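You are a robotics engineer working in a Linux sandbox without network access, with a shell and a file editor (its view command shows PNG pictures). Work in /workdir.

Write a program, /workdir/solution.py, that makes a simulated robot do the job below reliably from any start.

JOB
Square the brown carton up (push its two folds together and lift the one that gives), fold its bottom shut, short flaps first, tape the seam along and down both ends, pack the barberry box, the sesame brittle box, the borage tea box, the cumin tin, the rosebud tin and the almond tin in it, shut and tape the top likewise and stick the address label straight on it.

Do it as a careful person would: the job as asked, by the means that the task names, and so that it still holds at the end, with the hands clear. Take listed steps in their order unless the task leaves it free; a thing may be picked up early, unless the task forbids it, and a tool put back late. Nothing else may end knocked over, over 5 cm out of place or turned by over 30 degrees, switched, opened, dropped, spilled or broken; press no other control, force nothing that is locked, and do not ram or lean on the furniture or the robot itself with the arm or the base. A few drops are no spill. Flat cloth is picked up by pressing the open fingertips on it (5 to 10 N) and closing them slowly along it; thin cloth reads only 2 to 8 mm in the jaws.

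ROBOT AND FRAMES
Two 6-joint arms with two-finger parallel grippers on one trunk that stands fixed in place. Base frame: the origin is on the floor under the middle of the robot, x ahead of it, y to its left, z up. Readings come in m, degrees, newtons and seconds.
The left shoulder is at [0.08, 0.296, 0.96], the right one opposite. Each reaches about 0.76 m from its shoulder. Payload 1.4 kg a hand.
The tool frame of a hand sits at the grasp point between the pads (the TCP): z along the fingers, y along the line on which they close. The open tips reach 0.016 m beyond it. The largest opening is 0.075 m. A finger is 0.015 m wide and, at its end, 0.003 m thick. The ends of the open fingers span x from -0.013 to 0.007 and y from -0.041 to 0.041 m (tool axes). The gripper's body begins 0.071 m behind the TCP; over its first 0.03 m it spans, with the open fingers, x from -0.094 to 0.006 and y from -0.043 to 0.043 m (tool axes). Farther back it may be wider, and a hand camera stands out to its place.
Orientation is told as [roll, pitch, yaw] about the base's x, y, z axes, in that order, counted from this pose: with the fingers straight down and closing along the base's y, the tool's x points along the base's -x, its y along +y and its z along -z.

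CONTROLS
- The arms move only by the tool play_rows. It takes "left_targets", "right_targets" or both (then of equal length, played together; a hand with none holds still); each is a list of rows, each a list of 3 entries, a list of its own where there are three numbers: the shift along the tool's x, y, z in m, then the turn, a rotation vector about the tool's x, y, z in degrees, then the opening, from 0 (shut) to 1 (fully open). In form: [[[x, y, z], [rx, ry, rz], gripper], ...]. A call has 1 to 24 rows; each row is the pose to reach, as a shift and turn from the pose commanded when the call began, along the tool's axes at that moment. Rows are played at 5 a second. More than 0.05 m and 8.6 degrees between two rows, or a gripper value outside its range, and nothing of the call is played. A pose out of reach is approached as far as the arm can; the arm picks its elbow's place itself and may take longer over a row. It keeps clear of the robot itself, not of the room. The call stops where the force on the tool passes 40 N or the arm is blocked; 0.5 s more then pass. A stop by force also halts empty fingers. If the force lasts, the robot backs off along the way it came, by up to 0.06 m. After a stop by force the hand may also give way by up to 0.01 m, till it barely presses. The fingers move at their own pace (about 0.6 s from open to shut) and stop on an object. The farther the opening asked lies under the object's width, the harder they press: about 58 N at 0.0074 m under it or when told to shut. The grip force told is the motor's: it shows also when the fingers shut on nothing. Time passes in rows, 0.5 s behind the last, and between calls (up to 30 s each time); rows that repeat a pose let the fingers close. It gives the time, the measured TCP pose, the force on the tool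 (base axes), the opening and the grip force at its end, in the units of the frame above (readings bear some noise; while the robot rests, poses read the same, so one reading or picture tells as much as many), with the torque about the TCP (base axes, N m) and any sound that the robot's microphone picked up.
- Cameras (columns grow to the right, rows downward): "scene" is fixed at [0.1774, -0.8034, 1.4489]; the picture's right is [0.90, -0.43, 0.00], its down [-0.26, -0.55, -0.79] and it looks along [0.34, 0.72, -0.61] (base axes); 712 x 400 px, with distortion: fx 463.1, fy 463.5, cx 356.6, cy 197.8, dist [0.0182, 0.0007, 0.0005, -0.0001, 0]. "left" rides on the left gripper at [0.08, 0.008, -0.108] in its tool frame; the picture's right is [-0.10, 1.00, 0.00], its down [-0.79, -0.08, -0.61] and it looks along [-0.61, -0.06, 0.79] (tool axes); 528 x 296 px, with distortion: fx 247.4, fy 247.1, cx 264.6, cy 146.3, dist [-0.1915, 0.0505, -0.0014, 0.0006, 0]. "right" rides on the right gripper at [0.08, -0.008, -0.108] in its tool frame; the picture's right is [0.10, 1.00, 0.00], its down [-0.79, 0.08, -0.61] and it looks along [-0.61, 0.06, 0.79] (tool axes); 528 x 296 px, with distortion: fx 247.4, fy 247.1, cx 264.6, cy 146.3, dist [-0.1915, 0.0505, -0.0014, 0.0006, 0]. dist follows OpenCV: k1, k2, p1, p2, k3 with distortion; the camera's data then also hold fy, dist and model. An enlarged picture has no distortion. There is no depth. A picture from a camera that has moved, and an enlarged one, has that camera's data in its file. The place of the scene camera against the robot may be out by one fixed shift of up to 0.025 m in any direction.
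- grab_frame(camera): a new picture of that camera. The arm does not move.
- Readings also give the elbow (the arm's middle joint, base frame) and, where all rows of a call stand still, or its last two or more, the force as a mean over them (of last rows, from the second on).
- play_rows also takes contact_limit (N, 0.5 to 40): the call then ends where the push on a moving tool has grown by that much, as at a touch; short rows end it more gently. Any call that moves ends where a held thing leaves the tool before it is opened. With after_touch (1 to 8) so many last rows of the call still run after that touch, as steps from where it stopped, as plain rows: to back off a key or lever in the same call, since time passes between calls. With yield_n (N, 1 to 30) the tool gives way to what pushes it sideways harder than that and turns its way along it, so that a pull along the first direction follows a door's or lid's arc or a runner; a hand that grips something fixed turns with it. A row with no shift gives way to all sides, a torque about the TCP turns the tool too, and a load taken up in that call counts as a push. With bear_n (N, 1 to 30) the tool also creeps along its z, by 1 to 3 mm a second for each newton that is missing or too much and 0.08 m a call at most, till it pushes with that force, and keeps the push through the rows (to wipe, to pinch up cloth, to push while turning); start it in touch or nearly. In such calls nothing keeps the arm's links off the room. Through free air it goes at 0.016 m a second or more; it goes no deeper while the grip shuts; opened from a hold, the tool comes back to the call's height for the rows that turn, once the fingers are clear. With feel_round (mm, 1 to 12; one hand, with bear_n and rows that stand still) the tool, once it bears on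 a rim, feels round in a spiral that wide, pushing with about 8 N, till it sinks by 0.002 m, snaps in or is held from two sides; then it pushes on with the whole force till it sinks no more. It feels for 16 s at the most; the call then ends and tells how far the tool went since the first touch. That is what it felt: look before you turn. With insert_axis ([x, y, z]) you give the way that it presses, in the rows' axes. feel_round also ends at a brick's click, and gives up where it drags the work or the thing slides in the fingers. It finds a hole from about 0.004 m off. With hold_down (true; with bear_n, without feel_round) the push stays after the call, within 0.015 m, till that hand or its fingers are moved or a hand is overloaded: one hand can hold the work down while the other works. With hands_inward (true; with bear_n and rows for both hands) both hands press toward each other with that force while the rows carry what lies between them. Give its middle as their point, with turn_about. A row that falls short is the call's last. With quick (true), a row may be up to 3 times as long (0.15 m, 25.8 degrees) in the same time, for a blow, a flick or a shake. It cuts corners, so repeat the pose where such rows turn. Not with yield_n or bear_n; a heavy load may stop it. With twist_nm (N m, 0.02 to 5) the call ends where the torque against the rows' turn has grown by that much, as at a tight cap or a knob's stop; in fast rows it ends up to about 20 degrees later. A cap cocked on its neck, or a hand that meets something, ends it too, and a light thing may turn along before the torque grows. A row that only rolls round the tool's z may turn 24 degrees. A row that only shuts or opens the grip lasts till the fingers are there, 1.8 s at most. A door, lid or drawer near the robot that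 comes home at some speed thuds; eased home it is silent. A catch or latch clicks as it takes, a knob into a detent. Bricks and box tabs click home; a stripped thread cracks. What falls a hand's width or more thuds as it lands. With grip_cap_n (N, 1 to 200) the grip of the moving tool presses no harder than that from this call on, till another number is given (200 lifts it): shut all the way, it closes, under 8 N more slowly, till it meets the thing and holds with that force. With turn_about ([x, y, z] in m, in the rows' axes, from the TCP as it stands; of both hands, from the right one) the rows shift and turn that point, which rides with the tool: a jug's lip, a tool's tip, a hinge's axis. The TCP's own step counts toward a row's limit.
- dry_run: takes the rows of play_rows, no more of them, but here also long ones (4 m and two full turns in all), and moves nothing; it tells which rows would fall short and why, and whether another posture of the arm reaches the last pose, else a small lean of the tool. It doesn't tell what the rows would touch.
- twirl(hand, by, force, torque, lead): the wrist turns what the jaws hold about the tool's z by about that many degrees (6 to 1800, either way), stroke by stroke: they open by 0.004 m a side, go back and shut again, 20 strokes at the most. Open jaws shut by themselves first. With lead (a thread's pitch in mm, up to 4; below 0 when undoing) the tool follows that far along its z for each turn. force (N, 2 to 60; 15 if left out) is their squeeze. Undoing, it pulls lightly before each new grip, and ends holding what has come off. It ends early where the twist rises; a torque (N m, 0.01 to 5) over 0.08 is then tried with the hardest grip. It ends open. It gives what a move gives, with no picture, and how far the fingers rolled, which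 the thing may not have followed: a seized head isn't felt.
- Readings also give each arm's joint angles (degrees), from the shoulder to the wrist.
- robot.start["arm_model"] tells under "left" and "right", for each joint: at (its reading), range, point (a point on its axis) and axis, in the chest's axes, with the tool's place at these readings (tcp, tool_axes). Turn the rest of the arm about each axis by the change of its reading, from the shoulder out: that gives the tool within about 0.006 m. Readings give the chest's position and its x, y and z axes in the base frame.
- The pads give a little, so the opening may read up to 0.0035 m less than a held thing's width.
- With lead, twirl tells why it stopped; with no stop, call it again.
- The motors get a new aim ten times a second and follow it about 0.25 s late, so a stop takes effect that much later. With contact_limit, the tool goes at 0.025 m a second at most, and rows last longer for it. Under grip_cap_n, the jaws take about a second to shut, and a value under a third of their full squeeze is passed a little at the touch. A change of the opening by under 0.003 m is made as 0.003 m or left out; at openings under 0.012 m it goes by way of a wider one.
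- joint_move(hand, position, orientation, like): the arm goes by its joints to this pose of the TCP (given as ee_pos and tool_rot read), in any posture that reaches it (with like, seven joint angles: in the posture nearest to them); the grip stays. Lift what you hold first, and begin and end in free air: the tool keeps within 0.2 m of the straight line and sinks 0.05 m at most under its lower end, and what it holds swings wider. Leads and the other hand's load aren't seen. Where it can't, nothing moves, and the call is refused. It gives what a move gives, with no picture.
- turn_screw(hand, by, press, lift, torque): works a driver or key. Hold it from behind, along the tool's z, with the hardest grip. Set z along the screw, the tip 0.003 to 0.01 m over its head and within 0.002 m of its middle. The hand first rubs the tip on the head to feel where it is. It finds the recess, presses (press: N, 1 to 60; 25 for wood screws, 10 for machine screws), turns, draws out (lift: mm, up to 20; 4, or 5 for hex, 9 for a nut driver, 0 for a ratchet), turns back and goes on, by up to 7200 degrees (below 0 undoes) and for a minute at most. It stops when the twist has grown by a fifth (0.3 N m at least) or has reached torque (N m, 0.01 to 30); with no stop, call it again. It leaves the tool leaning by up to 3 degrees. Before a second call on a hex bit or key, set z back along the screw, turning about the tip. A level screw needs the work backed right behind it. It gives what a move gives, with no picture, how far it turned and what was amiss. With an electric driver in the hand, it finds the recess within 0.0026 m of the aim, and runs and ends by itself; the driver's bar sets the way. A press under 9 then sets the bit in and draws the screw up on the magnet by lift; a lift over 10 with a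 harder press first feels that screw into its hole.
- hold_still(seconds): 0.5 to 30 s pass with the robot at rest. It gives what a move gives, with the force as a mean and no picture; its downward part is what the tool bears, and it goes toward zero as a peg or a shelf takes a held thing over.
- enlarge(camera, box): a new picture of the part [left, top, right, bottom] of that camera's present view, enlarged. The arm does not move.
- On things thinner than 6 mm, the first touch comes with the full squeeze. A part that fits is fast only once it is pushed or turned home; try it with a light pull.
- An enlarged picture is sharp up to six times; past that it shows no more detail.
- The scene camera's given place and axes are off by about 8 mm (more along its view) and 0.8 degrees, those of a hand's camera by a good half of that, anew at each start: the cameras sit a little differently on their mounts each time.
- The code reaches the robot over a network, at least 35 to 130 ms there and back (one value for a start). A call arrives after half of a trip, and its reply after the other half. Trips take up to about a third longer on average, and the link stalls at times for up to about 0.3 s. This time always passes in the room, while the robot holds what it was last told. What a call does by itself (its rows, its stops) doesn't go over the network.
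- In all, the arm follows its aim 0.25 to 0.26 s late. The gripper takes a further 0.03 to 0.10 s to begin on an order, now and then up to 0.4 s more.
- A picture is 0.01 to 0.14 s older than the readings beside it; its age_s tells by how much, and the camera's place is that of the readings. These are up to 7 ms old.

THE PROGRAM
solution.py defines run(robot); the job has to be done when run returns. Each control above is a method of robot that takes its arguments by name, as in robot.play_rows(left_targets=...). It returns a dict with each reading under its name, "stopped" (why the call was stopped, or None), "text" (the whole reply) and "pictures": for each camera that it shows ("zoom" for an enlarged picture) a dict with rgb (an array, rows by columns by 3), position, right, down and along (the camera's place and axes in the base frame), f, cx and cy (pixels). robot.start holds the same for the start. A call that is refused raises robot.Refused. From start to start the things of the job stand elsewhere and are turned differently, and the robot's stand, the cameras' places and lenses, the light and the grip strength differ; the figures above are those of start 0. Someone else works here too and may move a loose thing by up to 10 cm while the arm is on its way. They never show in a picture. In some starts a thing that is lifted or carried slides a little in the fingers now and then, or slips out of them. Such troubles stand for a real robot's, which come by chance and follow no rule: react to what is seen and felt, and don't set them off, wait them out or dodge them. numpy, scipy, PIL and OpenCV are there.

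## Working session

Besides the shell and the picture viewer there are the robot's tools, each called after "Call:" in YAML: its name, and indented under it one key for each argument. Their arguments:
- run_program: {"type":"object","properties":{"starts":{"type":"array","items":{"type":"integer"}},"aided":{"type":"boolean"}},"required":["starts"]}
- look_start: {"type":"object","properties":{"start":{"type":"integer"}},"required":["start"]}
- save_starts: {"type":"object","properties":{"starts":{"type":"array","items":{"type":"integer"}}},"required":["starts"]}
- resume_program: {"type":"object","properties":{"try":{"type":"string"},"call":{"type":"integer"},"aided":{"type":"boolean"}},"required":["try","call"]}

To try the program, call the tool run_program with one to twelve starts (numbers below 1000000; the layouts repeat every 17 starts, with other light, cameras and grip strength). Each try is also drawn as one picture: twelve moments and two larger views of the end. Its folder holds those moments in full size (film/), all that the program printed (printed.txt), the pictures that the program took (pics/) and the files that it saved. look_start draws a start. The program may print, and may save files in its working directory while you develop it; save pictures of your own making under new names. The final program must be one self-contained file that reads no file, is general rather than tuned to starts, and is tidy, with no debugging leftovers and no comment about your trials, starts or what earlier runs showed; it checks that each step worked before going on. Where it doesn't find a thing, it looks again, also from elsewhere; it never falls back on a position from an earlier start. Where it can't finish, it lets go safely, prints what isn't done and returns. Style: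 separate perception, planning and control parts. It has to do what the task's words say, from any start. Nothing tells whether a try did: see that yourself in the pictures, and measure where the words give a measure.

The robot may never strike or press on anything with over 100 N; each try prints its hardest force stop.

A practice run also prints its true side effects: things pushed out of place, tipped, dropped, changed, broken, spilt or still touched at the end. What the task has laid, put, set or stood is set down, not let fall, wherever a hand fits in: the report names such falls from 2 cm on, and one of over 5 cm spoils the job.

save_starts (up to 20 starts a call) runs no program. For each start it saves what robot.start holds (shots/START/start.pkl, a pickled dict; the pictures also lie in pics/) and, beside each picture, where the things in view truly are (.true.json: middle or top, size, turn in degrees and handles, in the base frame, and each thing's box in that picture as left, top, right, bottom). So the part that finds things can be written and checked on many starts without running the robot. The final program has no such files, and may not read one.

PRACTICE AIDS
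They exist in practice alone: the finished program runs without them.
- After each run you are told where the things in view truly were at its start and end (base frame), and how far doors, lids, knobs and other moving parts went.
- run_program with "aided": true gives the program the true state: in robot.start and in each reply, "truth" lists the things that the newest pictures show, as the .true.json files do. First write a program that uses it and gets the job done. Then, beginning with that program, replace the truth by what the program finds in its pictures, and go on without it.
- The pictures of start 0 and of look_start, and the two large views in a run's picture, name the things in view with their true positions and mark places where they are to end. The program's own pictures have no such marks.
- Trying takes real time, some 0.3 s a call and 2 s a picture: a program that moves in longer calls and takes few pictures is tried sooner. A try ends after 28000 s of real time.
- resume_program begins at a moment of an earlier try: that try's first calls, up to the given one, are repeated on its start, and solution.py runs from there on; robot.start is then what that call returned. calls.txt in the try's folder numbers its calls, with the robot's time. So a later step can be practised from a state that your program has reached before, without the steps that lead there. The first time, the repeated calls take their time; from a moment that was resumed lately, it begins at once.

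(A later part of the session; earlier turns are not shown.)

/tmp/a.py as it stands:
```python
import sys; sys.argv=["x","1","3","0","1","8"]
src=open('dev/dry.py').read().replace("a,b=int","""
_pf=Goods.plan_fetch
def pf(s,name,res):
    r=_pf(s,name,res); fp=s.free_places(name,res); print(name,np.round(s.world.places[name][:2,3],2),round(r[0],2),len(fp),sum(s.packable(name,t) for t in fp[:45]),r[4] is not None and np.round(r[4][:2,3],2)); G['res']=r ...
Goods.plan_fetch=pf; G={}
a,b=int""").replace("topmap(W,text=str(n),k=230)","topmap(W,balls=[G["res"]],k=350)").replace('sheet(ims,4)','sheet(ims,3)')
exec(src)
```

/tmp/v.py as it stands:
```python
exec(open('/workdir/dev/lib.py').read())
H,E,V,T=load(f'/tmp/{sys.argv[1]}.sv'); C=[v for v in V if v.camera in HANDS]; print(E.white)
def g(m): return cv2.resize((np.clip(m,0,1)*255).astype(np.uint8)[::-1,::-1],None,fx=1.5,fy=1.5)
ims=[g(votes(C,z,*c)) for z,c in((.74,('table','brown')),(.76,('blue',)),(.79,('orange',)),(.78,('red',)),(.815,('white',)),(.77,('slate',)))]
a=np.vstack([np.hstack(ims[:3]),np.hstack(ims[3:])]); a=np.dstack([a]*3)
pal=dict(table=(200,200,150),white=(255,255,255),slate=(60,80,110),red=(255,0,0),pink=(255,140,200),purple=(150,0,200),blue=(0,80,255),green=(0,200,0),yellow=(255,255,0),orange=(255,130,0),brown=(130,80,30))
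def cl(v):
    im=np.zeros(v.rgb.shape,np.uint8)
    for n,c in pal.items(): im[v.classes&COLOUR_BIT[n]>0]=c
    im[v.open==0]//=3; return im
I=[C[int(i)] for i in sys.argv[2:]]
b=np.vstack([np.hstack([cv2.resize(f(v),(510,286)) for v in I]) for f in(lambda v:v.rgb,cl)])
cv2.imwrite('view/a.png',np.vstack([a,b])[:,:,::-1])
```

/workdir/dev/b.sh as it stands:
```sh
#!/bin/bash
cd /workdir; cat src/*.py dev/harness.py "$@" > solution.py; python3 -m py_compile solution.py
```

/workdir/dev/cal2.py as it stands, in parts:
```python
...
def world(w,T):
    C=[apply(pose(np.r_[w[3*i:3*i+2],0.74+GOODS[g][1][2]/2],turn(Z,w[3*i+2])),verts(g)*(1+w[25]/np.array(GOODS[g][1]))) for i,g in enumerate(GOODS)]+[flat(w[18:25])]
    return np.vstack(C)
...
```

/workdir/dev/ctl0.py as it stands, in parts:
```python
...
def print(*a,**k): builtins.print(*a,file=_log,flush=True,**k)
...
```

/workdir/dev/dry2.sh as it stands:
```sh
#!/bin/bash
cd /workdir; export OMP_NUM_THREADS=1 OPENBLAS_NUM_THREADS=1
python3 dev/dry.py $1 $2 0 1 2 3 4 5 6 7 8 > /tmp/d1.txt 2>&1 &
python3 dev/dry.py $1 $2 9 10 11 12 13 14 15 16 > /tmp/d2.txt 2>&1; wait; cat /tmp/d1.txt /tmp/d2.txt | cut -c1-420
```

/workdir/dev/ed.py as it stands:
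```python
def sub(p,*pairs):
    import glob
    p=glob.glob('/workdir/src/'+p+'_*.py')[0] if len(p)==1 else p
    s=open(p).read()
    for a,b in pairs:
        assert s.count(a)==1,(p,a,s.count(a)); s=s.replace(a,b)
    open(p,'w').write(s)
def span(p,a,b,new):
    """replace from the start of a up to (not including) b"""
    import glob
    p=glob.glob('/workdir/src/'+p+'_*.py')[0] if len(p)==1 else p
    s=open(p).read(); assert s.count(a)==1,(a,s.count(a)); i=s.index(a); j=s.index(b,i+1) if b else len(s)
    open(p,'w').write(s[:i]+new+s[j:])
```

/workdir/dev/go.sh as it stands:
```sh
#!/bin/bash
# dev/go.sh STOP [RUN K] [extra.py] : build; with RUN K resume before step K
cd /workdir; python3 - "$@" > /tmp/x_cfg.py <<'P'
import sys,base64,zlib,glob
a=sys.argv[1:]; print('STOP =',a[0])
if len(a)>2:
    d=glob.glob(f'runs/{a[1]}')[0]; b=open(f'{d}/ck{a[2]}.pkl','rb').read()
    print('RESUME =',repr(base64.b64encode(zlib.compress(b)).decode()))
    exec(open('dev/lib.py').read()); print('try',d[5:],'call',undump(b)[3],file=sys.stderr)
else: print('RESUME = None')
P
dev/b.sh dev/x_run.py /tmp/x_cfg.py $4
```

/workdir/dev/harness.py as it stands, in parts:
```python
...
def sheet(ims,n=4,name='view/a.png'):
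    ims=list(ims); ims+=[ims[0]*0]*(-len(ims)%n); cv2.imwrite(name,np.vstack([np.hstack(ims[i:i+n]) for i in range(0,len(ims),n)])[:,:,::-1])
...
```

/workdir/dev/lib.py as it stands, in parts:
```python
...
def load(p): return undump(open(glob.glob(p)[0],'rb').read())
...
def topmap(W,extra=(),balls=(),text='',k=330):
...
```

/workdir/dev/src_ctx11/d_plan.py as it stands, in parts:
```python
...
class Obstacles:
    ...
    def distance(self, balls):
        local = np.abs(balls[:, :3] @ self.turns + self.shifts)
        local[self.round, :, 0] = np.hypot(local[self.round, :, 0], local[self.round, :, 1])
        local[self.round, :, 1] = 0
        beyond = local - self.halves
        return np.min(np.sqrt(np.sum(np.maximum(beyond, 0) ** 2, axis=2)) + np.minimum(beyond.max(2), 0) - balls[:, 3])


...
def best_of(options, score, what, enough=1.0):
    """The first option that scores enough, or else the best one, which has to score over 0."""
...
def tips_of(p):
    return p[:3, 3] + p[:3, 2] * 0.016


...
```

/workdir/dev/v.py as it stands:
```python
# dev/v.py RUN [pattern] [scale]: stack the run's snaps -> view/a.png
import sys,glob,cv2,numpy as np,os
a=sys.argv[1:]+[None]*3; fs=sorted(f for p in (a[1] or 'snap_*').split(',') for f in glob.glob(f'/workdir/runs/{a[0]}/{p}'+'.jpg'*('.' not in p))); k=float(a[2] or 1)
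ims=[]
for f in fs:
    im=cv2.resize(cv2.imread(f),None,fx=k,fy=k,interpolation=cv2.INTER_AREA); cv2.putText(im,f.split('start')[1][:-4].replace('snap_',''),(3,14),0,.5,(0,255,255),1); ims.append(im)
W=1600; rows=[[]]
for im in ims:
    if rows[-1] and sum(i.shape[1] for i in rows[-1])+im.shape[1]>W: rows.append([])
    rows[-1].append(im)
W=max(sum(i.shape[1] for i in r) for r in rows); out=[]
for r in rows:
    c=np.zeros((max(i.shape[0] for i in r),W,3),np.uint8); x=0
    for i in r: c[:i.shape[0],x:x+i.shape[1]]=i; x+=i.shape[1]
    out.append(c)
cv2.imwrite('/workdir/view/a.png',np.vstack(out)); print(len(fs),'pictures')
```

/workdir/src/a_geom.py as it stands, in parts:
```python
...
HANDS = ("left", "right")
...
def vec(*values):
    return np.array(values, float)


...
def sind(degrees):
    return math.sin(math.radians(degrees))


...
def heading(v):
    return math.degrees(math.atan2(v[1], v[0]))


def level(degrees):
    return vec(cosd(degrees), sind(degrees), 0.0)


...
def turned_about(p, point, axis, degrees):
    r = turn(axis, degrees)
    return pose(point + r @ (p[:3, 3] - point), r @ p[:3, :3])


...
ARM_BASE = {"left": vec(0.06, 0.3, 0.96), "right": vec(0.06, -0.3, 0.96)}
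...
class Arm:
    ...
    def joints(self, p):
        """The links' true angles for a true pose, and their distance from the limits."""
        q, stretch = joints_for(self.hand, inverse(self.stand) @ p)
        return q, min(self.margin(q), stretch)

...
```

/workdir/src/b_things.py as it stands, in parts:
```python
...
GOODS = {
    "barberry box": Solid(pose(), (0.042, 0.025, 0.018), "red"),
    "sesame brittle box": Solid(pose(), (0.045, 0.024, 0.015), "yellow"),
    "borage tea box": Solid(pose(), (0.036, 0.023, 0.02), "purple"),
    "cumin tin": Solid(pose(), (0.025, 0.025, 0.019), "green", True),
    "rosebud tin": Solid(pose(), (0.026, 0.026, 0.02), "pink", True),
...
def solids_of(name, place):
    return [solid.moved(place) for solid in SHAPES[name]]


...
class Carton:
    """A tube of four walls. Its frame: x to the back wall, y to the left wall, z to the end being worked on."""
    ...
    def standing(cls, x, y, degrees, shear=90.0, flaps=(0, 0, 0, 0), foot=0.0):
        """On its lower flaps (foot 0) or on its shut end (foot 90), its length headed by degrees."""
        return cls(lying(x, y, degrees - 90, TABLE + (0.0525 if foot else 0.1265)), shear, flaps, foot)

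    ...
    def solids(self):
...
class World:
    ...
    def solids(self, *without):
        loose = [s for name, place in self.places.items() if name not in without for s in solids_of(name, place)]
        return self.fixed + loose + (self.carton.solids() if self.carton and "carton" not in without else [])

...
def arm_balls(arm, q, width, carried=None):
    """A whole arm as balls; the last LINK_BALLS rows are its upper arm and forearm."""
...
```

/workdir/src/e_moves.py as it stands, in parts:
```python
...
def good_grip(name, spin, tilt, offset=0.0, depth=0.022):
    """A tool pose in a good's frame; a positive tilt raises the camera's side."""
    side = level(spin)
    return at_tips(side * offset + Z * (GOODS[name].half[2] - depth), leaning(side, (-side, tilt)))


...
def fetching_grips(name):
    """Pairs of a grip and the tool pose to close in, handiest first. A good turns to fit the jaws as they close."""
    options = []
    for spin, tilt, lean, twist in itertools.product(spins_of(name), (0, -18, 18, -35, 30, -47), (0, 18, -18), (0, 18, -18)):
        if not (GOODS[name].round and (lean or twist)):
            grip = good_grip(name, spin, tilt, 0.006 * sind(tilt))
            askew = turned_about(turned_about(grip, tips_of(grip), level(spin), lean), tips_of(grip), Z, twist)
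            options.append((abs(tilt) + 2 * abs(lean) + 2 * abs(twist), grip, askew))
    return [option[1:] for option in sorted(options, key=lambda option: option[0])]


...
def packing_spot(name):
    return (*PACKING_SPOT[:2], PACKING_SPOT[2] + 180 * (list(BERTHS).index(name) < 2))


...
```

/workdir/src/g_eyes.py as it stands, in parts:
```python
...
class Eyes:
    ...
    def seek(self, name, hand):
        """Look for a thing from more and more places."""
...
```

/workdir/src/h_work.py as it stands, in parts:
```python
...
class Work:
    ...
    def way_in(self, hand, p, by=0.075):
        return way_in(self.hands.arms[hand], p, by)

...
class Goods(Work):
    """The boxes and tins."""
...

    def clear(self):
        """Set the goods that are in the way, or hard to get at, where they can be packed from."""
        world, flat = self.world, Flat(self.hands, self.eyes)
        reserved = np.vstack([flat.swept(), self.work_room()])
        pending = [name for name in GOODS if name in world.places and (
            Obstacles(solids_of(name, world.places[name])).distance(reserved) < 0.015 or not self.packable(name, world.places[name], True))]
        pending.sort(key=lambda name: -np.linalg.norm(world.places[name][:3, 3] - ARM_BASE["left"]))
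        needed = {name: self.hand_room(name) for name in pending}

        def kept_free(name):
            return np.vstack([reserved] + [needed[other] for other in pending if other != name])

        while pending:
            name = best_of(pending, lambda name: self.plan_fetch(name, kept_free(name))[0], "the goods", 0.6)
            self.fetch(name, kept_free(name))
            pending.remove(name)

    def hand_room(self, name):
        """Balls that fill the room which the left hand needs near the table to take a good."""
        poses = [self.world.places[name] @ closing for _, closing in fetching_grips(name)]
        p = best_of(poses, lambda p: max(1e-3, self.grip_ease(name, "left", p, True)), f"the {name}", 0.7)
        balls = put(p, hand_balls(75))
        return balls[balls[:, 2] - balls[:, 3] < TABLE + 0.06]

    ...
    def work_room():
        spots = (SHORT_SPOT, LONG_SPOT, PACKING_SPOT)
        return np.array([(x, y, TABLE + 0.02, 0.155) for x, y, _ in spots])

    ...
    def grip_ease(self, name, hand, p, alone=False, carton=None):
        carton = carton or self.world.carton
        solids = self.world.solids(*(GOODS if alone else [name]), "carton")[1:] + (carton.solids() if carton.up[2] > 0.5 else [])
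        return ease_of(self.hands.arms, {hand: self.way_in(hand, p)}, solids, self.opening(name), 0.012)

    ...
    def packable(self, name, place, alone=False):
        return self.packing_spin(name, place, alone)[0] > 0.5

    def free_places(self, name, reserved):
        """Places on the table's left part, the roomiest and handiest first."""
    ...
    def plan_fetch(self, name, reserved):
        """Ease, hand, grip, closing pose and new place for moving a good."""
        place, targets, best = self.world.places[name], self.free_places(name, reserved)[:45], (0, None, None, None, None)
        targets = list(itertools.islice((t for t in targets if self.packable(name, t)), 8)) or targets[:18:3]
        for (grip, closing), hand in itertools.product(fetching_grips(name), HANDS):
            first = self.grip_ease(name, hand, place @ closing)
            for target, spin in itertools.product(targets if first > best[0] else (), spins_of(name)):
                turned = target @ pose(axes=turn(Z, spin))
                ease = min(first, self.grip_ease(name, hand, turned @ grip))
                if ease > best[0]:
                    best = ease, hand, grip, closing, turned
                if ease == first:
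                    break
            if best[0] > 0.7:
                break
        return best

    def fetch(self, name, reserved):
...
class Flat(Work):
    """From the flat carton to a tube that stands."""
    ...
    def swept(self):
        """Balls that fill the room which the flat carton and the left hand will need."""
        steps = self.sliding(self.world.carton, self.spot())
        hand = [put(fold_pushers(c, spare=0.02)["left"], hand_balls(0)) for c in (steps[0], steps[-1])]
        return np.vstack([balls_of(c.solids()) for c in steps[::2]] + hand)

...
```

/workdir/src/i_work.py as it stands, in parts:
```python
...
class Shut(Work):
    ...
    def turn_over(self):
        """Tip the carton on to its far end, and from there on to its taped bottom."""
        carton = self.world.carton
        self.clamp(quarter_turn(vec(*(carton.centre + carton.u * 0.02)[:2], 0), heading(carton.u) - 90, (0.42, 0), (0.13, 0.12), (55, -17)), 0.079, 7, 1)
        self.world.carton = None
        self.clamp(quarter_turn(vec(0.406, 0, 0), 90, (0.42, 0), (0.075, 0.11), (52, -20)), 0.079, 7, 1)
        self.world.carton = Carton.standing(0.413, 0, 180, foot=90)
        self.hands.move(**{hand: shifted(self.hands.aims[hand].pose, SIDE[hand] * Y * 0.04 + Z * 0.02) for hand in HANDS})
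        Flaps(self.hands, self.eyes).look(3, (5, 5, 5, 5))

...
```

View /workdir/view/a.png

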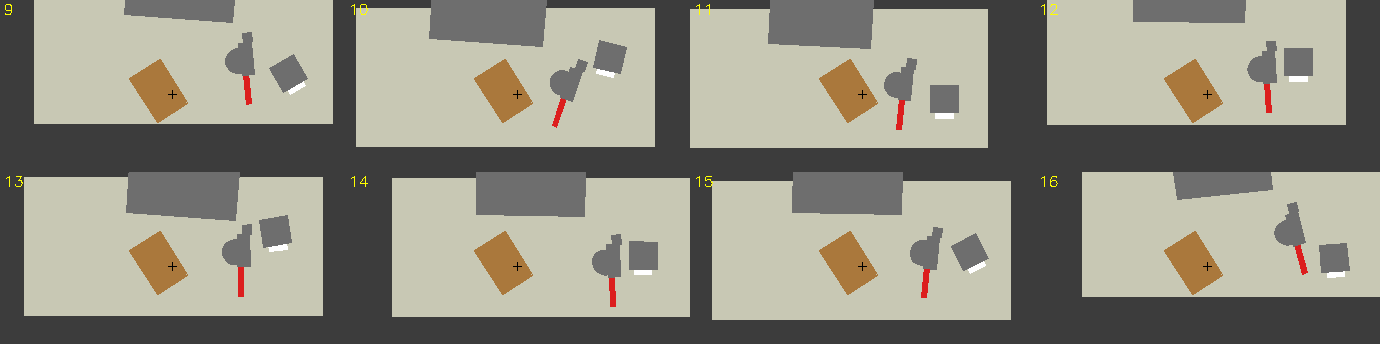

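```bash
cd /workdir; sed -i "s/G\[\"res\"\]/G['res']/" /tmp/a.py; python3 /tmp/a.py 2>&1 | uniq | cut -c1-100
```

```text
borage tea box [0.67 0.05] 1.0 204 45 [0.39 0.52]
sesame brittle box [0.69 0.4 ] 0.89 192 24 [0.52 0.45]
almond tin [0.61 0.23] 0.71 195 31 [0.49 0.57]
rosebud tin [0.49 0.24] 0.72 174 2 [0.59 0.3 ]
barberry box [0.4  0.28] 0 108 0 False
0 11s calls 41   FAIL 2 make room: there is no room for the goods @clear:100>best_of:133
sesame brittle box [0.69 0.1 ] 0.61 114 45 [0.42 0.52]
cumin tin [0.66 0.25] 1.0 192 43 [0.39 0.4 ]
almond tin [0.6  0.39] 1.0 231 40 [0.39 0.3 ]
borage tea box [0.51 0.23] 1.0 180 18 [0.49 0.42]
barberry box [0.35 0.18] 0 138 0 False
1 13s calls 41   FAIL 2 make room: there is no room for the goods @clear:100>best_of:133
almond tin [0.71 0.4 ] 0.84 177 43 [0.39 0.6 ]
borage tea box [0.68 0.24] 1.0 99 24 [0.39 0.3 ]
barberry box [0.64 0.5 ] 1.0 222 28 [0.52 0.5 ]
sesame brittle box [0.56 0.32] 0 120 0 False
8 7s calls 33   FAIL 2 make room: there is no room for the goods @clear:100>best_of:133
```

View /workdir/view/a.png

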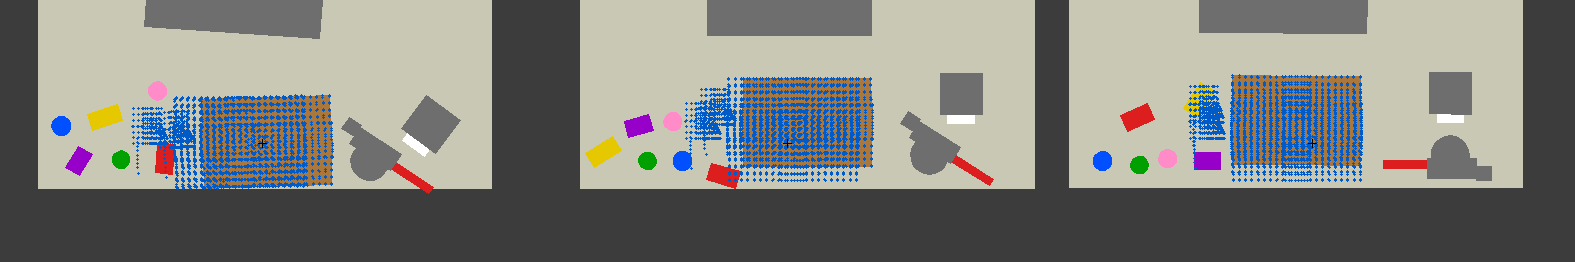

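```bash
cd /workdir; cat > /tmp/e.py <<'E'
exec(open('dev/ed.py').read())
span('h','    def clear(self):','    def hand_room(','''    def clear(self):
        """Set the goods that are in the carton's way, or behind it, where they can be packed from."""
        places, flat = self.world.places, Flat(self.hands, self.eyes)
        for name in GOODS:
            if name not in places:
                self.eyes.seek(name, "left")
        reserved = np.vstack([flat.swept(), self.work_room()])
        awkward = [name for name in GOODS if not self.packable(name, places[name], True)]
        pending = [name for name in GOODS if Obstacles(solids_of(name, places[name])).distance(reserved) < 0.015
                   or (name in awkward and places[name][1, 3] < 0.2)]
        pending.sort(key=lambda name: -np.linalg.norm(places[name][:3, 3] - ARM_BASE["left"]))
        needed = {name: self.hand_room(name) for name in pending}

        def kept_free(name):
            return np.vstack([reserved] + [needed[other] for other in pending if other != name])

        while pending:
            name = best_of(pending, lambda name: self.plan_fetch(name, kept_free(name))[0], "the goods", 0.6)
            self.fetch(name, kept_free(name))
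            pending.remove(name)

''')
sub('h',('self.free_places(name, reserved)[:45], (0','self.free_places(name, reserved), (0'),('or targets[:18:3]','or targets[::1 + len(targets) // 16]'))
E
python3 /tmp/e.py; time dev/dry2.sh 1 13 | sed 's/[0-9]*: close:[0-9]*>tape:[0-9]* arms 9//g; s/5: turn_over[^F]*//' | cut -c1-260
```

```text
0 40s calls 446   3 took 17      
1 27s calls 437      
2 23s calls 405      
3 33s calls 420      
4 31s calls 422      
5 33s calls 428      
6 31s calls 437      
7 32s calls 421      
8 27s calls 438      
9 32s calls 428      
10 30s calls 405      
11 25s calls 397      
12 19s calls 238      FAIL 6 pack the sesame brittle box: there is no room for the sesame brittle box @pack:184>fetch:174>pick:27>plan:171>best_of:133
13 33s calls 413      
14 38s calls 420      
15 27s calls 405      
16 34s calls 436      
real	4m38.047s
user	8m17.511s
sys	0m15.233s
```

```bash
cd /workdir; cat > /tmp/b.py <<'E'
exec(open('dev/lib.py').read())
H,E=load('/tmp/dry12_6.pkl')[:2]; W=H.world; g=Goods(H,E); n='sesame brittle box'; W.carton=Carton.standing(*packing_spot(n),foot=90)
print(W.places[n][:2,3], heading(W.places[n][:3,0]))
print(sorted([(round(g.grip_ease(n,'left',W.places[n]@c),2),round(g.grip_ease(n,'left',W.places[n]@c,True),2)) for _,c in fetching_grips(n)])[-4:])
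fp=g.free_places(n,g.work_room()); print(len(fp),sum(g.packable(n,t) for t in fp))
sheet([topmap(W,k=400)],1)
E
python3 /tmp/b.py
```

```text
[0.7231 0.3647] 119.46888441483404
[(-0.96, -0.96), (-0.8, -0.8), (-0.76, -0.76), (-0.01, -0.01)]
225 91
```

View /workdir/view/a.png

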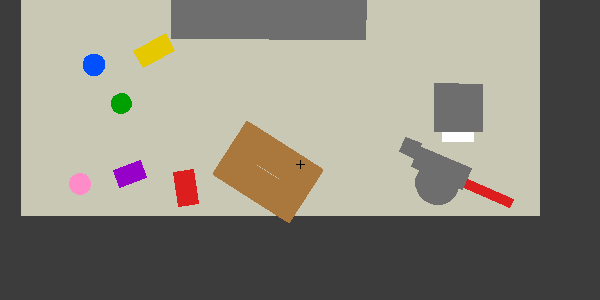

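```bash
cd /workdir; cat >> /tmp/b.py <<'E'
arm=H.arms['left']; res=[]
for spin,tilt,lean,twist in itertools.product((0,180),(0,-18,18,-35,30,-47),(0,18,-18,28,-28),(0,18,-18,30,-30)):
    grip=good_grip(n,spin,tilt,.006*sind(tilt)); a=turned_about(turned_about(grip,tips_of(grip),level(spin),lean),tips_of(grip),Z,twist); p=W.places[n]@a
    way=g.way_in('left',p); m=min(arm.joints(x)[1] for x in way)
    if m>0:
        B=[arm_balls(arm,arm.joints(x)[0],.07) for x in way]
        res.append((round(g.grip_ease(n,'left',p),2),spin,tilt,lean,twist,round(m),*[round(min(Obstacles(S).distance(b) for b in B)*1000) for S in (W.fixed[1:],W.carton.solids(),[s for k in GOODS if k!=n for s in solids_of(k,W.places[k])])]))
for r in sorted(res)[::-1][:8]: print(r)
E
python3 /tmp/b.py
```

```text
[0.7231 0.3647] 119.46888441483404
[(-0.96, -0.96), (-0.8, -0.8), (-0.76, -0.76), (-0.01, -0.01)]
225 91
(1.0, 0, -35, -28, 0, 20, 50, 132, 13)
(0.77, 0, -47, -28, 0, 26, 51, 148, 9)
(0.32, 0, -35, -18, 30, 4, 38, 107, 4)
(0.11, 0, -35, -28, 30, 26, 35, 104, 1)
(0.03, 180, 0, 28, 0, 1, 50, 109, 17)
(0.01, 0, -35, -28, 18, 29, 41, 117, 0)
(-0.01, 0, -35, -18, 18, 1, 44, 111, 4)
(-0.06, 180, 18, 28, 0, 11, 50, 146, -1)
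```

```bash
cd /workdir; sed -i 's/(0, -18, 18, -35, 30, -47), (0, 18, -18), (0, 18, -18))/(0, -18, 18, -35, 30, -47), (0, 16, -16, 24, -24), (0, 16, -16, 28, -28))/' src/e_moves.py; python3 - <<'E'
exec(open('dev/ed.py').read())
sub('i',('''SIDE[hand] * Y * 0.04 + Z * 0.02) for hand in HANDS})''','''SIDE[hand] * Y * 0.025 + vec(0.01, 0, 0.01)) for hand in HANDS})'''))
E
V=fetch python3 dev/dry.py 1 8 12 10 | cut -c1-250; dev/go.sh 99
```

```text
    fetch borage tea box left 1.0 [0.415 0.425] 0.046
    fetch rosebud tin left 1.0 [0.39 0.55] 0.052
    fetch sesame brittle box left 0.6515296207852683 [0.515 0.325] 0.048
    fetch almond tin left 1.0 [0.515 0.275] 0.054
12 22s calls 271   4: close:333>tape:311 arms 9   5: turn_over:360 rreach 2
    fetch cumin tin left 1.0 [0.29 0.6 ] 0.05
10 22s calls 247   4: close:333>tape:311 arms 9   5: turn_over:356>clamp:348 rreach 2; turn_over:356>clamp:350 rreach 2; turn_over:356>clamp:351 rreach 1; turn_over:360 rreach -4
```

```bash
cd /workdir; sed -i '/SIDE\[hand\] \* Y \* 0.025 + vec(0.01, 0, 0.01)/d' src/i_work.py; python3 dev/dry.py 5 7 10 11 | cut -c1-250; dev/go.sh 99
```

```text
10 2s calls 37   5: turn_over:356>clamp:348 rreach 2; turn_over:356>clamp:350 rreach 2; turn_over:356>clamp:351 rreach 1
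11 2s calls 37
```

Call:
run_program:
  starts: [0,1,2,3,4,5]
  aided: true

```text
start 0: the program ran to its end; ended at 348 s after 197 calls; force stops 0; side effects: pc rose on the floor; pc rose was dropped, not set down; picture: runs/085_start0/film.png
truly, at the start (base frame, m): brown carton middle [0.444, 0.068, 0.742], turned -88.0 degrees; barberry box middle [0.397, 0.281, 0.758], turned -3.0 degrees; brown carton inside top [0.399, 0.067, 0.818], turned -88.0 degrees; sesame brittle box middle [0.693, 0.408, 0.755], turned -106.0 degrees; borage tea box middle [0.676, 0.06, 0.76], turned 10.0 degrees; cumin tin middle [0.393, 0.407, 0.759], turned -2.0 degrees; rosebud tin middle [0.495, 0.242, 0.76], turned 177.0 degrees; almond tin middle [0.61, 0.235, 0.76], turned 11.0 degrees; address label middle [0.479, -0.459, 0.815], turned -127.0 degrees; brown carton back bottom flap middle [0.361, -0.085, 0.751], turned to 0.0 degrees (shut 90.0, open 0.0); brown carton right bottom flap middle [0.366, -0.12, 0.744], turned to -0.0 degrees (shut 90.0, open 0.0); brown carton front bottom flap middle [0.355, 0.065, 0.742], turned to 0.0 degrees (shut 90.0, open 0.0); brown carton left bottom flap middle [0.357, 0.1, 0.748], turned to 0.0 degrees (shut 90.0, open 0.0); brown carton back wall middle [0.45, -0.081, 0.751], turned to 178.0 degrees (shut 90.0, open 0.0); brown carton left wall middle [0.442, 0.103, 0.748], turned to 2.0 degrees (shut 90.0, open 0.0); brown carton right wall middle [0.451, -0.117, 0.744], turned to 2.0 degrees (shut 90.0, open 0.0)
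truly, at the end (base frame, m): brown carton middle [0.444, 0.068, 0.742], turned -88.0 degrees; barberry box middle [0.397, 0.281, 0.758], turned -3.0 degrees; brown carton inside top [0.399, 0.067, 0.818], turned -88.0 degrees; sesame brittle box middle [0.693, 0.408, 0.755], turned -106.0 degrees; borage tea box middle [0.39, 0.526, 0.76], turned -30.0 degrees; cumin tin middle [0.393, 0.407, 0.759], turned -2.0 degrees; almond tin middle [0.489, 0.454, 0.76], turned 120.0 degrees; address label middle [0.479, -0.459, 0.815], turned -127.0 degrees
truly, parts that move: brown carton back bottom flap turns from 90 (shut) to 0 (open) degrees: 0 at the start, 0 to 0 on the way, 0 at the end; brown carton right bottom flap turns from 90 (shut) to 0 (open) degrees: -0 at the start, -0 to -0 on the way, -0 at the end; brown carton front bottom flap turns from 90 (shut) to 0 (open) degrees: 0 at the start, 0 to 0 on the way, 0 at the end; brown carton left bottom flap turns from 90 (shut) to 0 (open) degrees: 0 at the start, 0 to 0 on the way, 0 at the end; brown carton back wall turns from 90 (shut) to 0 (open) degrees: 178 at the start, 178 to 178 on the way, 178 at the end; brown carton left wall turns from 90 (shut) to 0 (open) degrees: 2 at the start, 2 to 2 on the way, 2 at the end; brown carton right wall turns from 90 (shut) to 0 (open) degrees: 2 at the start, 2 to 2 on the way, 2 at the end; brown carton left top flap turns from 90 (shut) to 0 (open) degrees: 0 at the start, 0 to 0 on the way, 0 at the end
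Trying to make room: the rosebud tin is not in the fingers.
Trying to make room: the rosebud tin is not in the fingers.
solution.py:704: RuntimeWarning: Mean of empty slice.
  return GRID[smooth > 0.97 * smooth.max()].mean(0), smooth.max()
  ret = um.true_divide(
Trying to make room: the rosebud tin is not to be seen.
Trying to make room: the rosebud tin is not to be seen.

start 1: the program ran to its end; ended at 304 s after 166 calls; force stops 0; side effects: pc brittle on the floor; pc brittle was dropped, not set down; picture: runs/085_start1/film.png
truly, at the start (base frame, m): brown carton middle [0.505, 0.025, 0.742], turned -90.0 degrees; barberry box middle [0.354, 0.188, 0.758], turned 74.0 degrees; brown carton inside top [0.46, 0.025, 0.818], turned -90.0 degrees; sesame brittle box middle [0.693, 0.108, 0.755], turned 18.0 degrees; borage tea box middle [0.512, 0.234, 0.76], turned -37.0 degrees; cumin tin middle [0.666, 0.256, 0.759], turned 32.0 degrees; rosebud tin middle [0.508, 0.332, 0.76], turned -98.0 degrees; almond tin middle [0.61, 0.396, 0.76], turned 67.0 degrees; address label middle [0.56, -0.49, 0.815], turned -90.0 degrees; brown carton back bottom flap middle [0.416, -0.125, 0.751], turned to 0.0 degrees (shut 90.0, open 0.0); brown carton front bottom flap middle [0.416, 0.025, 0.742], turned to 0.0 degrees (shut 90.0, open 0.0); brown carton right bottom flap middle [0.42, -0.16, 0.744], turned to -0.0 degrees (shut 90.0, open 0.0); brown carton left bottom flap middle [0.42, 0.06, 0.748], turned to 0.0 degrees (shut 90.0, open 0.0); brown carton back wall middle [0.505, -0.125, 0.751], turned to 178.0 degrees (shut 90.0, open 0.0); brown carton right wall middle [0.505, -0.16, 0.744], turned to 2.0 degrees (shut 90.0,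 open 0.0); brown carton left wall middle [0.505, 0.06, 0.748], turned to 2.0 degrees (shut 90.0, open 0.0)
truly, at the end (base frame, m): brown carton middle [0.505, 0.025, 0.742], turned -90.0 degrees; barberry box middle [0.354, 0.188, 0.758], turned 74.0 degrees; brown carton inside top [0.46, 0.025, 0.818], turned -90.0 degrees; borage tea box middle [0.512, 0.234, 0.76], turned -37.0 degrees; cumin tin middle [0.666, 0.256, 0.759], turned 32.0 degrees; rosebud tin middle [0.508, 0.332, 0.76], turned -98.0 degrees; almond tin middle [0.61, 0.396, 0.76], turned 67.0 degrees; address label middle [0.56, -0.49, 0.815], turned -90.0 degrees; red tape gun middle [0.401, -0.434, 0.769], turned 58.0 degrees
truly, parts that move: brown carton back bottom flap turns from 90 (shut) to 0 (open) degrees: 0 at the start, 0 to 0 on the way, 0 at the end; brown carton front bottom flap turns from 90 (shut) to 0 (open) degrees: 0 at the start, 0 to 0 on the way, 0 at the end; brown carton right bottom flap turns from 90 (shut) to 0 (open) degrees: -0 at the start, -0 to -0 on the way, -0 at the end; brown carton left bottom flap turns from 90 (shut) to 0 (open) degrees: 0 at the start, 0 to 0 on the way, 0 at the end; brown carton back wall turns from 90 (shut) to 0 (open) degrees: 178 at the start, 178 to 178 on the way, 178 at the end; brown carton right wall turns from 90 (shut) to 0 (open) degrees: 2 at the start, 2 to 2 on the way, 2 at the end; brown carton left wall turns from 90 (shut) to 0 (open) degrees: 2 at the start, 2 to 2 on the way, 2 at the end; brown carton left top flap turns from 90 (shut) to 0 (open) degrees: 0 at the start, 0 to 0 on the way, 0 at the end
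Trying to make room: the sesame brittle box is not in the fingers.
solution.py:704: RuntimeWarning: Mean of empty slice.
  return GRID[smooth > 0.97 * smooth.max()].mean(0), smooth.max()
  ret = um.true_divide(
Trying to make room: the sesame brittle box is not to be seen.
Trying to make room: the sesame brittle box is not to be seen.
Trying to make room: the sesame brittle box is not to be seen.

start 2: the program ran to its end; ended at 406 s after 215 calls; force stops 0; side effects: none; picture: runs/085_start2/film.png
truly, at the start (base frame, m): brown carton middle [0.473, 0.071, 0.742], turned -88.0 degrees; barberry box middle [0.369, 0.34, 0.758], turned 169.0 degrees; brown carton inside top [0.428, 0.07, 0.818], turned -88.0 degrees; sesame brittle box middle [0.437, 0.236, 0.755], turned -179.0 degrees; borage tea box middle [0.654, 0.427, 0.76], turned -49.0 degrees; cumin tin middle [0.5, 0.365, 0.759], turned -20.0 degrees; rosebud tin middle [0.396, 0.436, 0.76], turned 31.0 degrees; almond tin middle [0.639, 0.215, 0.76], turned -8.0 degrees; address label middle [0.517, -0.475, 0.815], turned -52.0 degrees; brown carton back bottom flap middle [0.389, -0.082, 0.751], turned to 0.0 degrees (shut 90.0, open 0.0); brown carton front bottom flap middle [0.384, 0.068, 0.742], turned to 0.0 degrees (shut 90.0, open 0.0); brown carton left bottom flap middle [0.386, 0.104, 0.748], turned to 0.0 degrees (shut 90.0, open 0.0); brown carton back wall middle [0.478, -0.078, 0.751], turned to 178.0 degrees (shut 90.0, open 0.0); brown carton left wall middle [0.471, 0.107, 0.748], turned to 2.0 degrees (shut 90.0, open 0.0); red tape gun middle [0.456, -0.258, 0.769], turned 8.0 degrees; brown carton back top flap middle [0.567, -0.075, 0.751], turned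 to 0.0 degrees (shut 90.0, open 0.0)
truly, at the end (base frame, m): brown carton middle [0.375, 0.075, 0.866], turned -91.0 degrees; barberry box middle [0.369, 0.34, 0.758], turned 169.0 degrees; brown carton inside top [0.452, 0.074, 0.911], turned -91.0 degrees; sesame brittle box middle [0.346, 0.572, 0.755], turned -45.0 degrees; borage tea box middle [0.654, 0.427, 0.76], turned -49.0 degrees; cumin tin middle [0.5, 0.365, 0.759], turned -20.0 degrees; rosebud tin middle [0.396, 0.436, 0.76], turned 31.0 degrees; almond tin middle [0.639, 0.215, 0.76], turned -8.0 degrees; address label middle [0.517, -0.475, 0.815], turned -52.0 degrees; red tape gun middle [0.346, -0.422, 0.769], turned 55.0 degrees; brown carton left bottom flap middle [0.434, 0.134, 0.951], turned to 0.0 degrees (shut 90.0, open 0.0)
truly, parts that move: brown carton back bottom flap turns from 90 (shut) to 0 (open) degrees: 0 at the start, -8.2 to 0.3 on the way, 0.3 at the end; brown carton front bottom flap turns from 90 (shut) to 0 (open) degrees: 0 at the start, 0 to 0.9 on the way, 0.8 at the end; brown carton left bottom flap turns from 90 (shut) to 0 (open) degrees: 0 at the start, 0 to 0 on the way, 0 at the end; brown carton back wall turns from 90 (shut) to 0 (open) degrees: 178 at the start, 67.2 to 178 on the way, 133.1 at the end; brown carton left wall turns from 90 (shut) to 0 (open) degrees: 2 at the start, 2 to 112.8 on the way, 46.9 at the end; brown carton back top flap turns from 90 (shut) to 0 (open) degrees: 0 at the start, 0 to 0.3 on the way, 0.3 at the end; brown carton left top flap turns from 90 (shut) to 0 (open) degrees: 0 at the start, 0 to 0 on the way, 0 at the end; brown carton front top flap turns from 90 (shut) to 0 (open) degrees: 0 at the start, 0 to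 1.1 on the way, 1.1 at the end

start 3: the program ran to its end; ended at 408 s after 219 calls; force stops 0; side effects: none; picture: runs/085_start3/film.png
truly, at the start (base frame, m): brown carton middle [0.387, 0.019, 0.742], turned -79.0 degrees; barberry box middle [0.517, 0.302, 0.758], turned 75.0 degrees; brown carton inside top [0.344, 0.01, 0.818], turned -79.0 degrees; sesame brittle box middle [0.624, 0.383, 0.755], turned 128.0 degrees; borage tea box middle [0.626, 0.225, 0.76], turned -11.0 degrees; cumin tin middle [0.414, 0.323, 0.759], turned -89.0 degrees; rosebud tin middle [0.397, 0.412, 0.76], turned 39.0 degrees; almond tin middle [0.562, 0.139, 0.76], turned 178.0 degrees; address label middle [0.456, -0.532, 0.815], turned -125.0 degrees; brown carton back bottom flap middle [0.33, -0.146, 0.751], turned to 0.0 degrees (shut 90.0, open 0.0); brown carton front bottom flap middle [0.3, 0.001, 0.742], turned to 0.0 degrees (shut 90.0, open 0.0); brown carton left bottom flap middle [0.297, 0.037, 0.748], turned to 0.0 degrees (shut 90.0, open 0.0); brown carton back wall middle [0.417, -0.128, 0.751], turned to 178.0 degrees (shut 90.0, open 0.0); brown carton left wall middle [0.38, 0.053, 0.748], turned to 2.0 degrees (shut 90.0, open 0.0); brown carton left top flap middle [0.464, 0.07, 0.748], turned to 0.0 degrees (shut 90.0, open 0.0); brown carton back top flap middle [0.504, -0.11, 0.751], turned to 0.0 degrees (shut 90.0, open 0.0)
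truly, at the end (base frame, m): brown carton middle [0.356, 0.049, 0.866], turned -91.0 degrees; barberry box middle [0.497, 0.497, 0.758], turned 116.0 degrees; brown carton inside top [0.432, 0.047, 0.911], turned -91.0 degrees; sesame brittle box middle [0.624, 0.383, 0.755], turned 128.0 degrees; borage tea box middle [0.626, 0.225, 0.76], turned -11.0 degrees; rosebud tin middle [0.397, 0.412, 0.76], turned 39.0 degrees; almond tin middle [0.371, 0.52, 0.76], turned -56.0 degrees; address label middle [0.456, -0.532, 0.815], turned -125.0 degrees; red tape gun middle [0.345, -0.441, 0.769], turned 53.0 degrees; brown carton left bottom flap middle [0.411, 0.104, 0.951], turned to 0.0 degrees (shut 90.0, open 0.0)
truly, parts that move: brown carton back bottom flap turns from 90 (shut) to 0 (open) degrees: 0 at the start, -9.6 to 0.7 on the way, 0.7 at the end; brown carton front bottom flap turns from 90 (shut) to 0 (open) degrees: 0 at the start, 0 to 0.3 on the way, 0.3 at the end; brown carton left bottom flap turns from 90 (shut) to 0 (open) degrees: 0 at the start, 0 to 0 on the way, 0 at the end; brown carton back wall turns from 90 (shut) to 0 (open) degrees: 178 at the start, 70.3 to 178 on the way, 137.1 at the end; brown carton left wall turns from 90 (shut) to 0 (open) degrees: 2 at the start, 2 to 109.7 on the way, 42.9 at the end; brown carton left top flap turns from 90 (shut) to 0 (open) degrees: 0 at the start, 0 to 2.2 on the way, 1.4 at the end; brown carton back top flap turns from 90 (shut) to 0 (open) degrees: 0 at the start, 0 to 0 on the way, 0 at the end; brown carton front top flap turns from 90 (shut) to 0 (open) degrees: 0 at the start, 0 to 1.5 on the way, 1.5 at the end

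start 4: the program ran to its end; ended at 484 s after 246 calls; force stops 0; side effects: none; picture: runs/085_start4/film.png
truly, at the start (base frame, m): brown carton middle [0.376, 0.088, 0.742], turned -84.0 degrees; barberry box middle [0.3, 0.323, 0.758], turned -156.0 degrees; brown carton inside top [0.331, 0.084, 0.818], turned -84.0 degrees; sesame brittle box middle [0.568, 0.303, 0.755], turned 111.0 degrees; borage tea box middle [0.444, 0.316, 0.76], turned -10.0 degrees; cumin tin middle [0.292, 0.475, 0.759], turned -97.0 degrees; rosebud tin middle [0.445, 0.412, 0.76], turned 98.0 degrees; almond tin middle [0.435, 0.549, 0.76], turned 152.0 degrees; address label middle [0.455, -0.415, 0.815], turned -97.0 degrees; brown carton back bottom flap middle [0.302, -0.07, 0.751], turned to 0.0 degrees (shut 90.0, open 0.0); brown carton front bottom flap middle [0.287, 0.079, 0.742], turned to 0.0 degrees (shut 90.0, open 0.0); brown carton left bottom flap middle [0.288, 0.115, 0.748], turned to 0.0 degrees (shut 90.0, open 0.0); brown carton back wall middle [0.39, -0.061, 0.751], turned to 178.0 degrees (shut 90.0, open 0.0); brown carton left wall middle [0.372, 0.123, 0.748], turned to 2.0 degrees (shut 90.0, open 0.0); brown carton back top flap middle [0.479, -0.053, 0.751], turned to 0.0 degrees (shut 90.0, open 0.0); brown carton front top flap middle [0.464, 0.097, 0.742], turned to 0.0 degrees (shut 90.0, open 0.0)
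truly, at the end (base frame, m): brown carton middle [0.34, 0.081, 0.866], turned -91.0 degrees; barberry box middle [0.3, 0.323, 0.758], turned -156.0 degrees; sesame brittle box middle [0.266, 0.619, 0.755], turned 148.0 degrees; borage tea box middle [0.538, 0.473, 0.76], turned 110.0 degrees; cumin tin middle [0.292, 0.475, 0.759], turned -97.0 degrees; rosebud tin middle [0.445, 0.412, 0.76], turned 98.0 degrees; almond tin middle [0.435, 0.549, 0.76], turned 152.0 degrees; address label middle [0.455, -0.415, 0.815], turned -97.0 degrees; red tape gun middle [0.276, -0.386, 0.769], turned 55.0 degrees; brown carton left bottom flap middle [0.399, 0.142, 0.951], turned to 0.0 degrees (shut 90.0, open 0.0)
truly, parts that move: brown carton back bottom flap turns from 90 (shut) to 0 (open) degrees: 0 at the start, -8.4 to 1.8 on the way, 1.4 at the end; brown carton front bottom flap turns from 90 (shut) to 0 (open) degrees: 0 at the start, 0 to 0.1 on the way, 0.1 at the end; brown carton left bottom flap turns from 90 (shut) to 0 (open) degrees: 0 at the start, 0 to 0 on the way, 0 at the end; brown carton back wall turns from 90 (shut) to 0 (open) degrees: 178 at the start, 69 to 178 on the way, 132 at the end; brown carton left wall turns from 90 (shut) to 0 (open) degrees: 2 at the start, 2 to 111 on the way, 48 at the end; brown carton back top flap turns from 90 (shut) to 0 (open) degrees: 0 at the start, 0 to 0.1 on the way, 0.1 at the end; brown carton front top flap turns from 90 (shut) to 0 (open) degrees: 0 at the start, 0 to 0.9 on the way, 0.9 at the end; brown carton left top flap turns from 90 (shut) to 0 (open) degrees: 0 at the start, 0 to 1.9 on the way, 1.4 at the end

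start 5: the program ran to its end; ended at 396 s after 215 calls; force stops 0; side effects: none; picture: runs/085_start5/film.png
truly, at the start (base frame, m): brown carton middle [0.435, 0.019, 0.742], turned -64.0 degrees; barberry box middle [0.387, 0.226, 0.758], turned 142.0 degrees; brown carton inside top [0.394, 0.0, 0.818], turned -64.0 degrees; sesame brittle box middle [0.701, 0.415, 0.755], turned -48.0 degrees; borage tea box middle [0.638, 0.234, 0.76], turned -117.0 degrees; cumin tin middle [0.559, 0.392, 0.759], turned 42.0 degrees; rosebud tin middle [0.434, 0.407, 0.76], turned 132.0 degrees; almond tin middle [0.498, 0.28, 0.76], turned 104.0 degrees; address label middle [0.511, -0.507, 0.815], turned -116.0 degrees; brown carton left bottom flap middle [0.343, 0.013, 0.748], turned to 0.0 degrees (shut 90.0, open 0.0); brown carton front bottom flap middle [0.355, -0.02, 0.742], turned to 0.0 degrees (shut 90.0, open 0.0); brown carton left wall middle [0.419, 0.051, 0.748], turned to 2.0 degrees (shut 90.0, open 0.0); brown carton back bottom flap middle [0.421, -0.154, 0.751], turned to 0.0 degrees (shut 90.0, open 0.0); brown carton back wall middle [0.5, -0.115, 0.751], turned to 178.0 degrees (shut 90.0, open 0.0); brown carton left top flap middle [0.495, 0.088, 0.748], turned to 0.0 degrees (shut 90.0, open 0.0); brown carton front top flap middle [0.514, 0.058, 0.742], turned to 0.0 degrees (shut 90.0, open 0.0)
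truly, at the end (base frame, m): brown carton middle [0.35, 0.047, 0.866], turned -92.0 degrees; barberry box middle [0.341, 0.322, 0.758], turned 95.0 degrees; sesame brittle box middle [0.701, 0.415, 0.755], turned -48.0 degrees; borage tea box middle [0.638, 0.234, 0.76], turned -117.0 degrees; cumin tin middle [0.559, 0.392, 0.759], turned 42.0 degrees; rosebud tin middle [0.434, 0.407, 0.76], turned 132.0 degrees; almond tin middle [0.362, 0.521, 0.76], turned -135.0 degrees; address label middle [0.511, -0.507, 0.815], turned -116.0 degrees; red tape gun middle [0.34, -0.447, 0.769], turned 52.0 degrees; brown carton left bottom flap middle [0.406, 0.1, 0.951], turned to 0.0 degrees (shut 90.0, open 0.0)
truly, parts that move: brown carton left bottom flap turns from 90 (shut) to 0 (open) degrees: 0 at the start, 0 to 0 on the way, 0 at the end; brown carton front bottom flap turns from 90 (shut) to 0 (open) degrees: 0 at the start, 0 to 0.4 on the way, 0.4 at the end; brown carton left wall turns from 90 (shut) to 0 (open) degrees: 2 at the start, 2 to 110.5 on the way, 42.3 at the end; brown carton back bottom flap turns from 90 (shut) to 0 (open) degrees: 0 at the start, -9.2 to 2 on the way, 1.3 at the end; brown carton back wall turns from 90 (shut) to 0 (open) degrees: 178 at the start, 69.5 to 178 on the way, 137.7 at the end; brown carton left top flap turns from 90 (shut) to 0 (open) degrees: 0 at the start, 0 to 2 on the way, 1.4 at the end; brown carton front top flap turns from 90 (shut) to 0 (open) degrees: 0 at the start, 0 to 1.4 on the way, 1.4 at the end; brown carton back top flap turns from 90 (shut) to 0 (open) degrees: 0 at the start, 0 to 0.1 on the way, 0.1 at the end
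```

```bash
cd /workdir; for s in 2 3; do tail -n 6 runs/085_start$s/log.txt | cut -c1-220; done; for s in 0 1; do grep -v "SPOT\|^\[[0-9]*\] state" runs/085_start$s/log.txt | tail -n 11 | head -7| cut -c1-200; done; grep -n "" runs/085_start1/moves.txt | awk -F: '$1>44 && $1<62' | cut -d: -f2- | cut -c1-90; python3 dev/v.py '085_start[01]' 'snap_*fail*' 0.7 >/dev/null; ls runs/085_start[01]/snap*
```

```text
[204] FIT (423 23) [88.7 46.6  1.9 -0.4  0.2  0.3] moved (-0.6 0.8) n489 s0.86 err (-7.0 0.6 0.5) -0.3d
[205] done 3 C(452 74 911) y-91 t90 sh47 b:0,-0,1,0 t:0,-0,1,0
[205] == 4 shut and tape the bottom t=388
[212] FAIL TypeError("can't multiply sequence by non-int of type 'numpy.bool'") carried_out:2665>close:2515>shut:2282>look_at_flaps:2311
[215] state C(452 74 911) y-91 t90 sh47 b:0,-0,1,0 t:0,-0,1,0
[215] GAVE UP 4 shut and tape the bottom
[208] FIT (400 -6.8) [88.8 42.3  0.1 -0.7  0.5  0.2] moved (3.2 5.1) n447 s0.94 err (-7.6 0.8 0.5) -0.2d
[209] done 3 C(432 47 911) y-91 t90 sh43 b:0,-0,0,1 t:1,1,2,0
[209] == 4 shut and tape the bottom t=390
[216] FAIL TypeError("can't multiply sequence by non-int of type 'numpy.bool'") carried_out:2665>close:2515>shut:2282>look_at_flaps:2311
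[219] state C(432 47 911) y-91 t90 sh43 b:0,-0,0,1 t:1,1,2,0
[219] GAVE UP 4 shut and tape the bottom
[2] == 0 look over the table t=2
[75] barb -1,-3,-0.3d | sesa 1,-6,-0.4d | bora -3,-7,0.2d | cumi 1,-3 | rose -1,-5 | almo -0,-7 | tape -4,-6,0.3d | addr -7,-7,-0.0d | cart -2,-6,-0.2d
[75] == 1 lay the tape gun ready t=111
[92] == 2 make room t=158
[101] fetch borage tea box left 1.0 [0.39  0.525] 0.046
[116] fetch almond tin left 0.835 [0.49 0.45] 0.053
[133] FAIL Trouble('the rosebud tin is not in the fingers') clear:1899>fetch:1968>pick:1833>take_hold:1543>check_hold:1547
[2] == 0 look over the table t=2
[75] barb -6,-5,-0.9d | sesa -6,-6,1.5d | bora -6,-4,2.3d | cumi -6,-5 | rose -5,-4 | almo -5,-4 | tape -4,-6,0.3d | addr -5,-7,0.1d | cart -5,-7,0.1d
[75] == 1 lay the tape gun ready t=108
[91] == 2 make room t=153
[99] FAIL Trouble('the sesame brittle box is not in the fingers') clear:1899>fetch:1968>pick:1833>take_hold:1543>check_hold:1547
[121] FAIL Trouble('the sesame brittle box is not to be seen') clear:1899>fetch:1968>pick:1825>seek:1756
[141] FAIL Trouble('the sesame brittle box is not to be seen') clear:1899>fetch:1968>pick:1825>seek:1756
83 139 pick R1 z0.767 w21.9 g57 
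84 140 pick R3 z0.767 w21.9 g56 
85 142 pick R5 z0.838 w21.9 g57 
86 147 travel R22 z0.850 w21.9 g57 
87 148 put R4 z0.781 w21.9 g57 
88 149 put R1 z0.778 w21.9 g57 
89 150 put R4 z0.769 w21.9 g57 
90 151 put R1 z0.769 w59.8 g0 
91 153 put R5 z0.840 w59.8 g0 
92 159 travel L20 z0.831 w69.9 g0 
94 161 pick L5 z0.772 w69.9 g0 
95 162 pick L1 z0.770 w69.9 g0 
96 162 pick L1 z0.771 w69.9 g0 
97 163 pick L1 z0.769 w69.7 g0 
98 165 pick L1 z0.768 w54.3 g9 
99 166 pick L3 z0.768 w54.3 g10 
103 168 let_go L1 z0.771 w52.7 g11 R1 z0.839 w59.8 g0 
runs/085_start0/snap_0136_fail.jpg
runs/085_start0/snap_0157_fail.jpg
runs/085_start0/snap_0177_fail.jpg
runs/085_start0/snap_0195_fail.jpg
runs/085_start1/snap_0102_fail.jpg
runs/085_start1/snap_0124_fail.jpg
runs/085_start1/snap_0144_fail.jpg
runs/085_start1/snap_0164_fail.jpg
```

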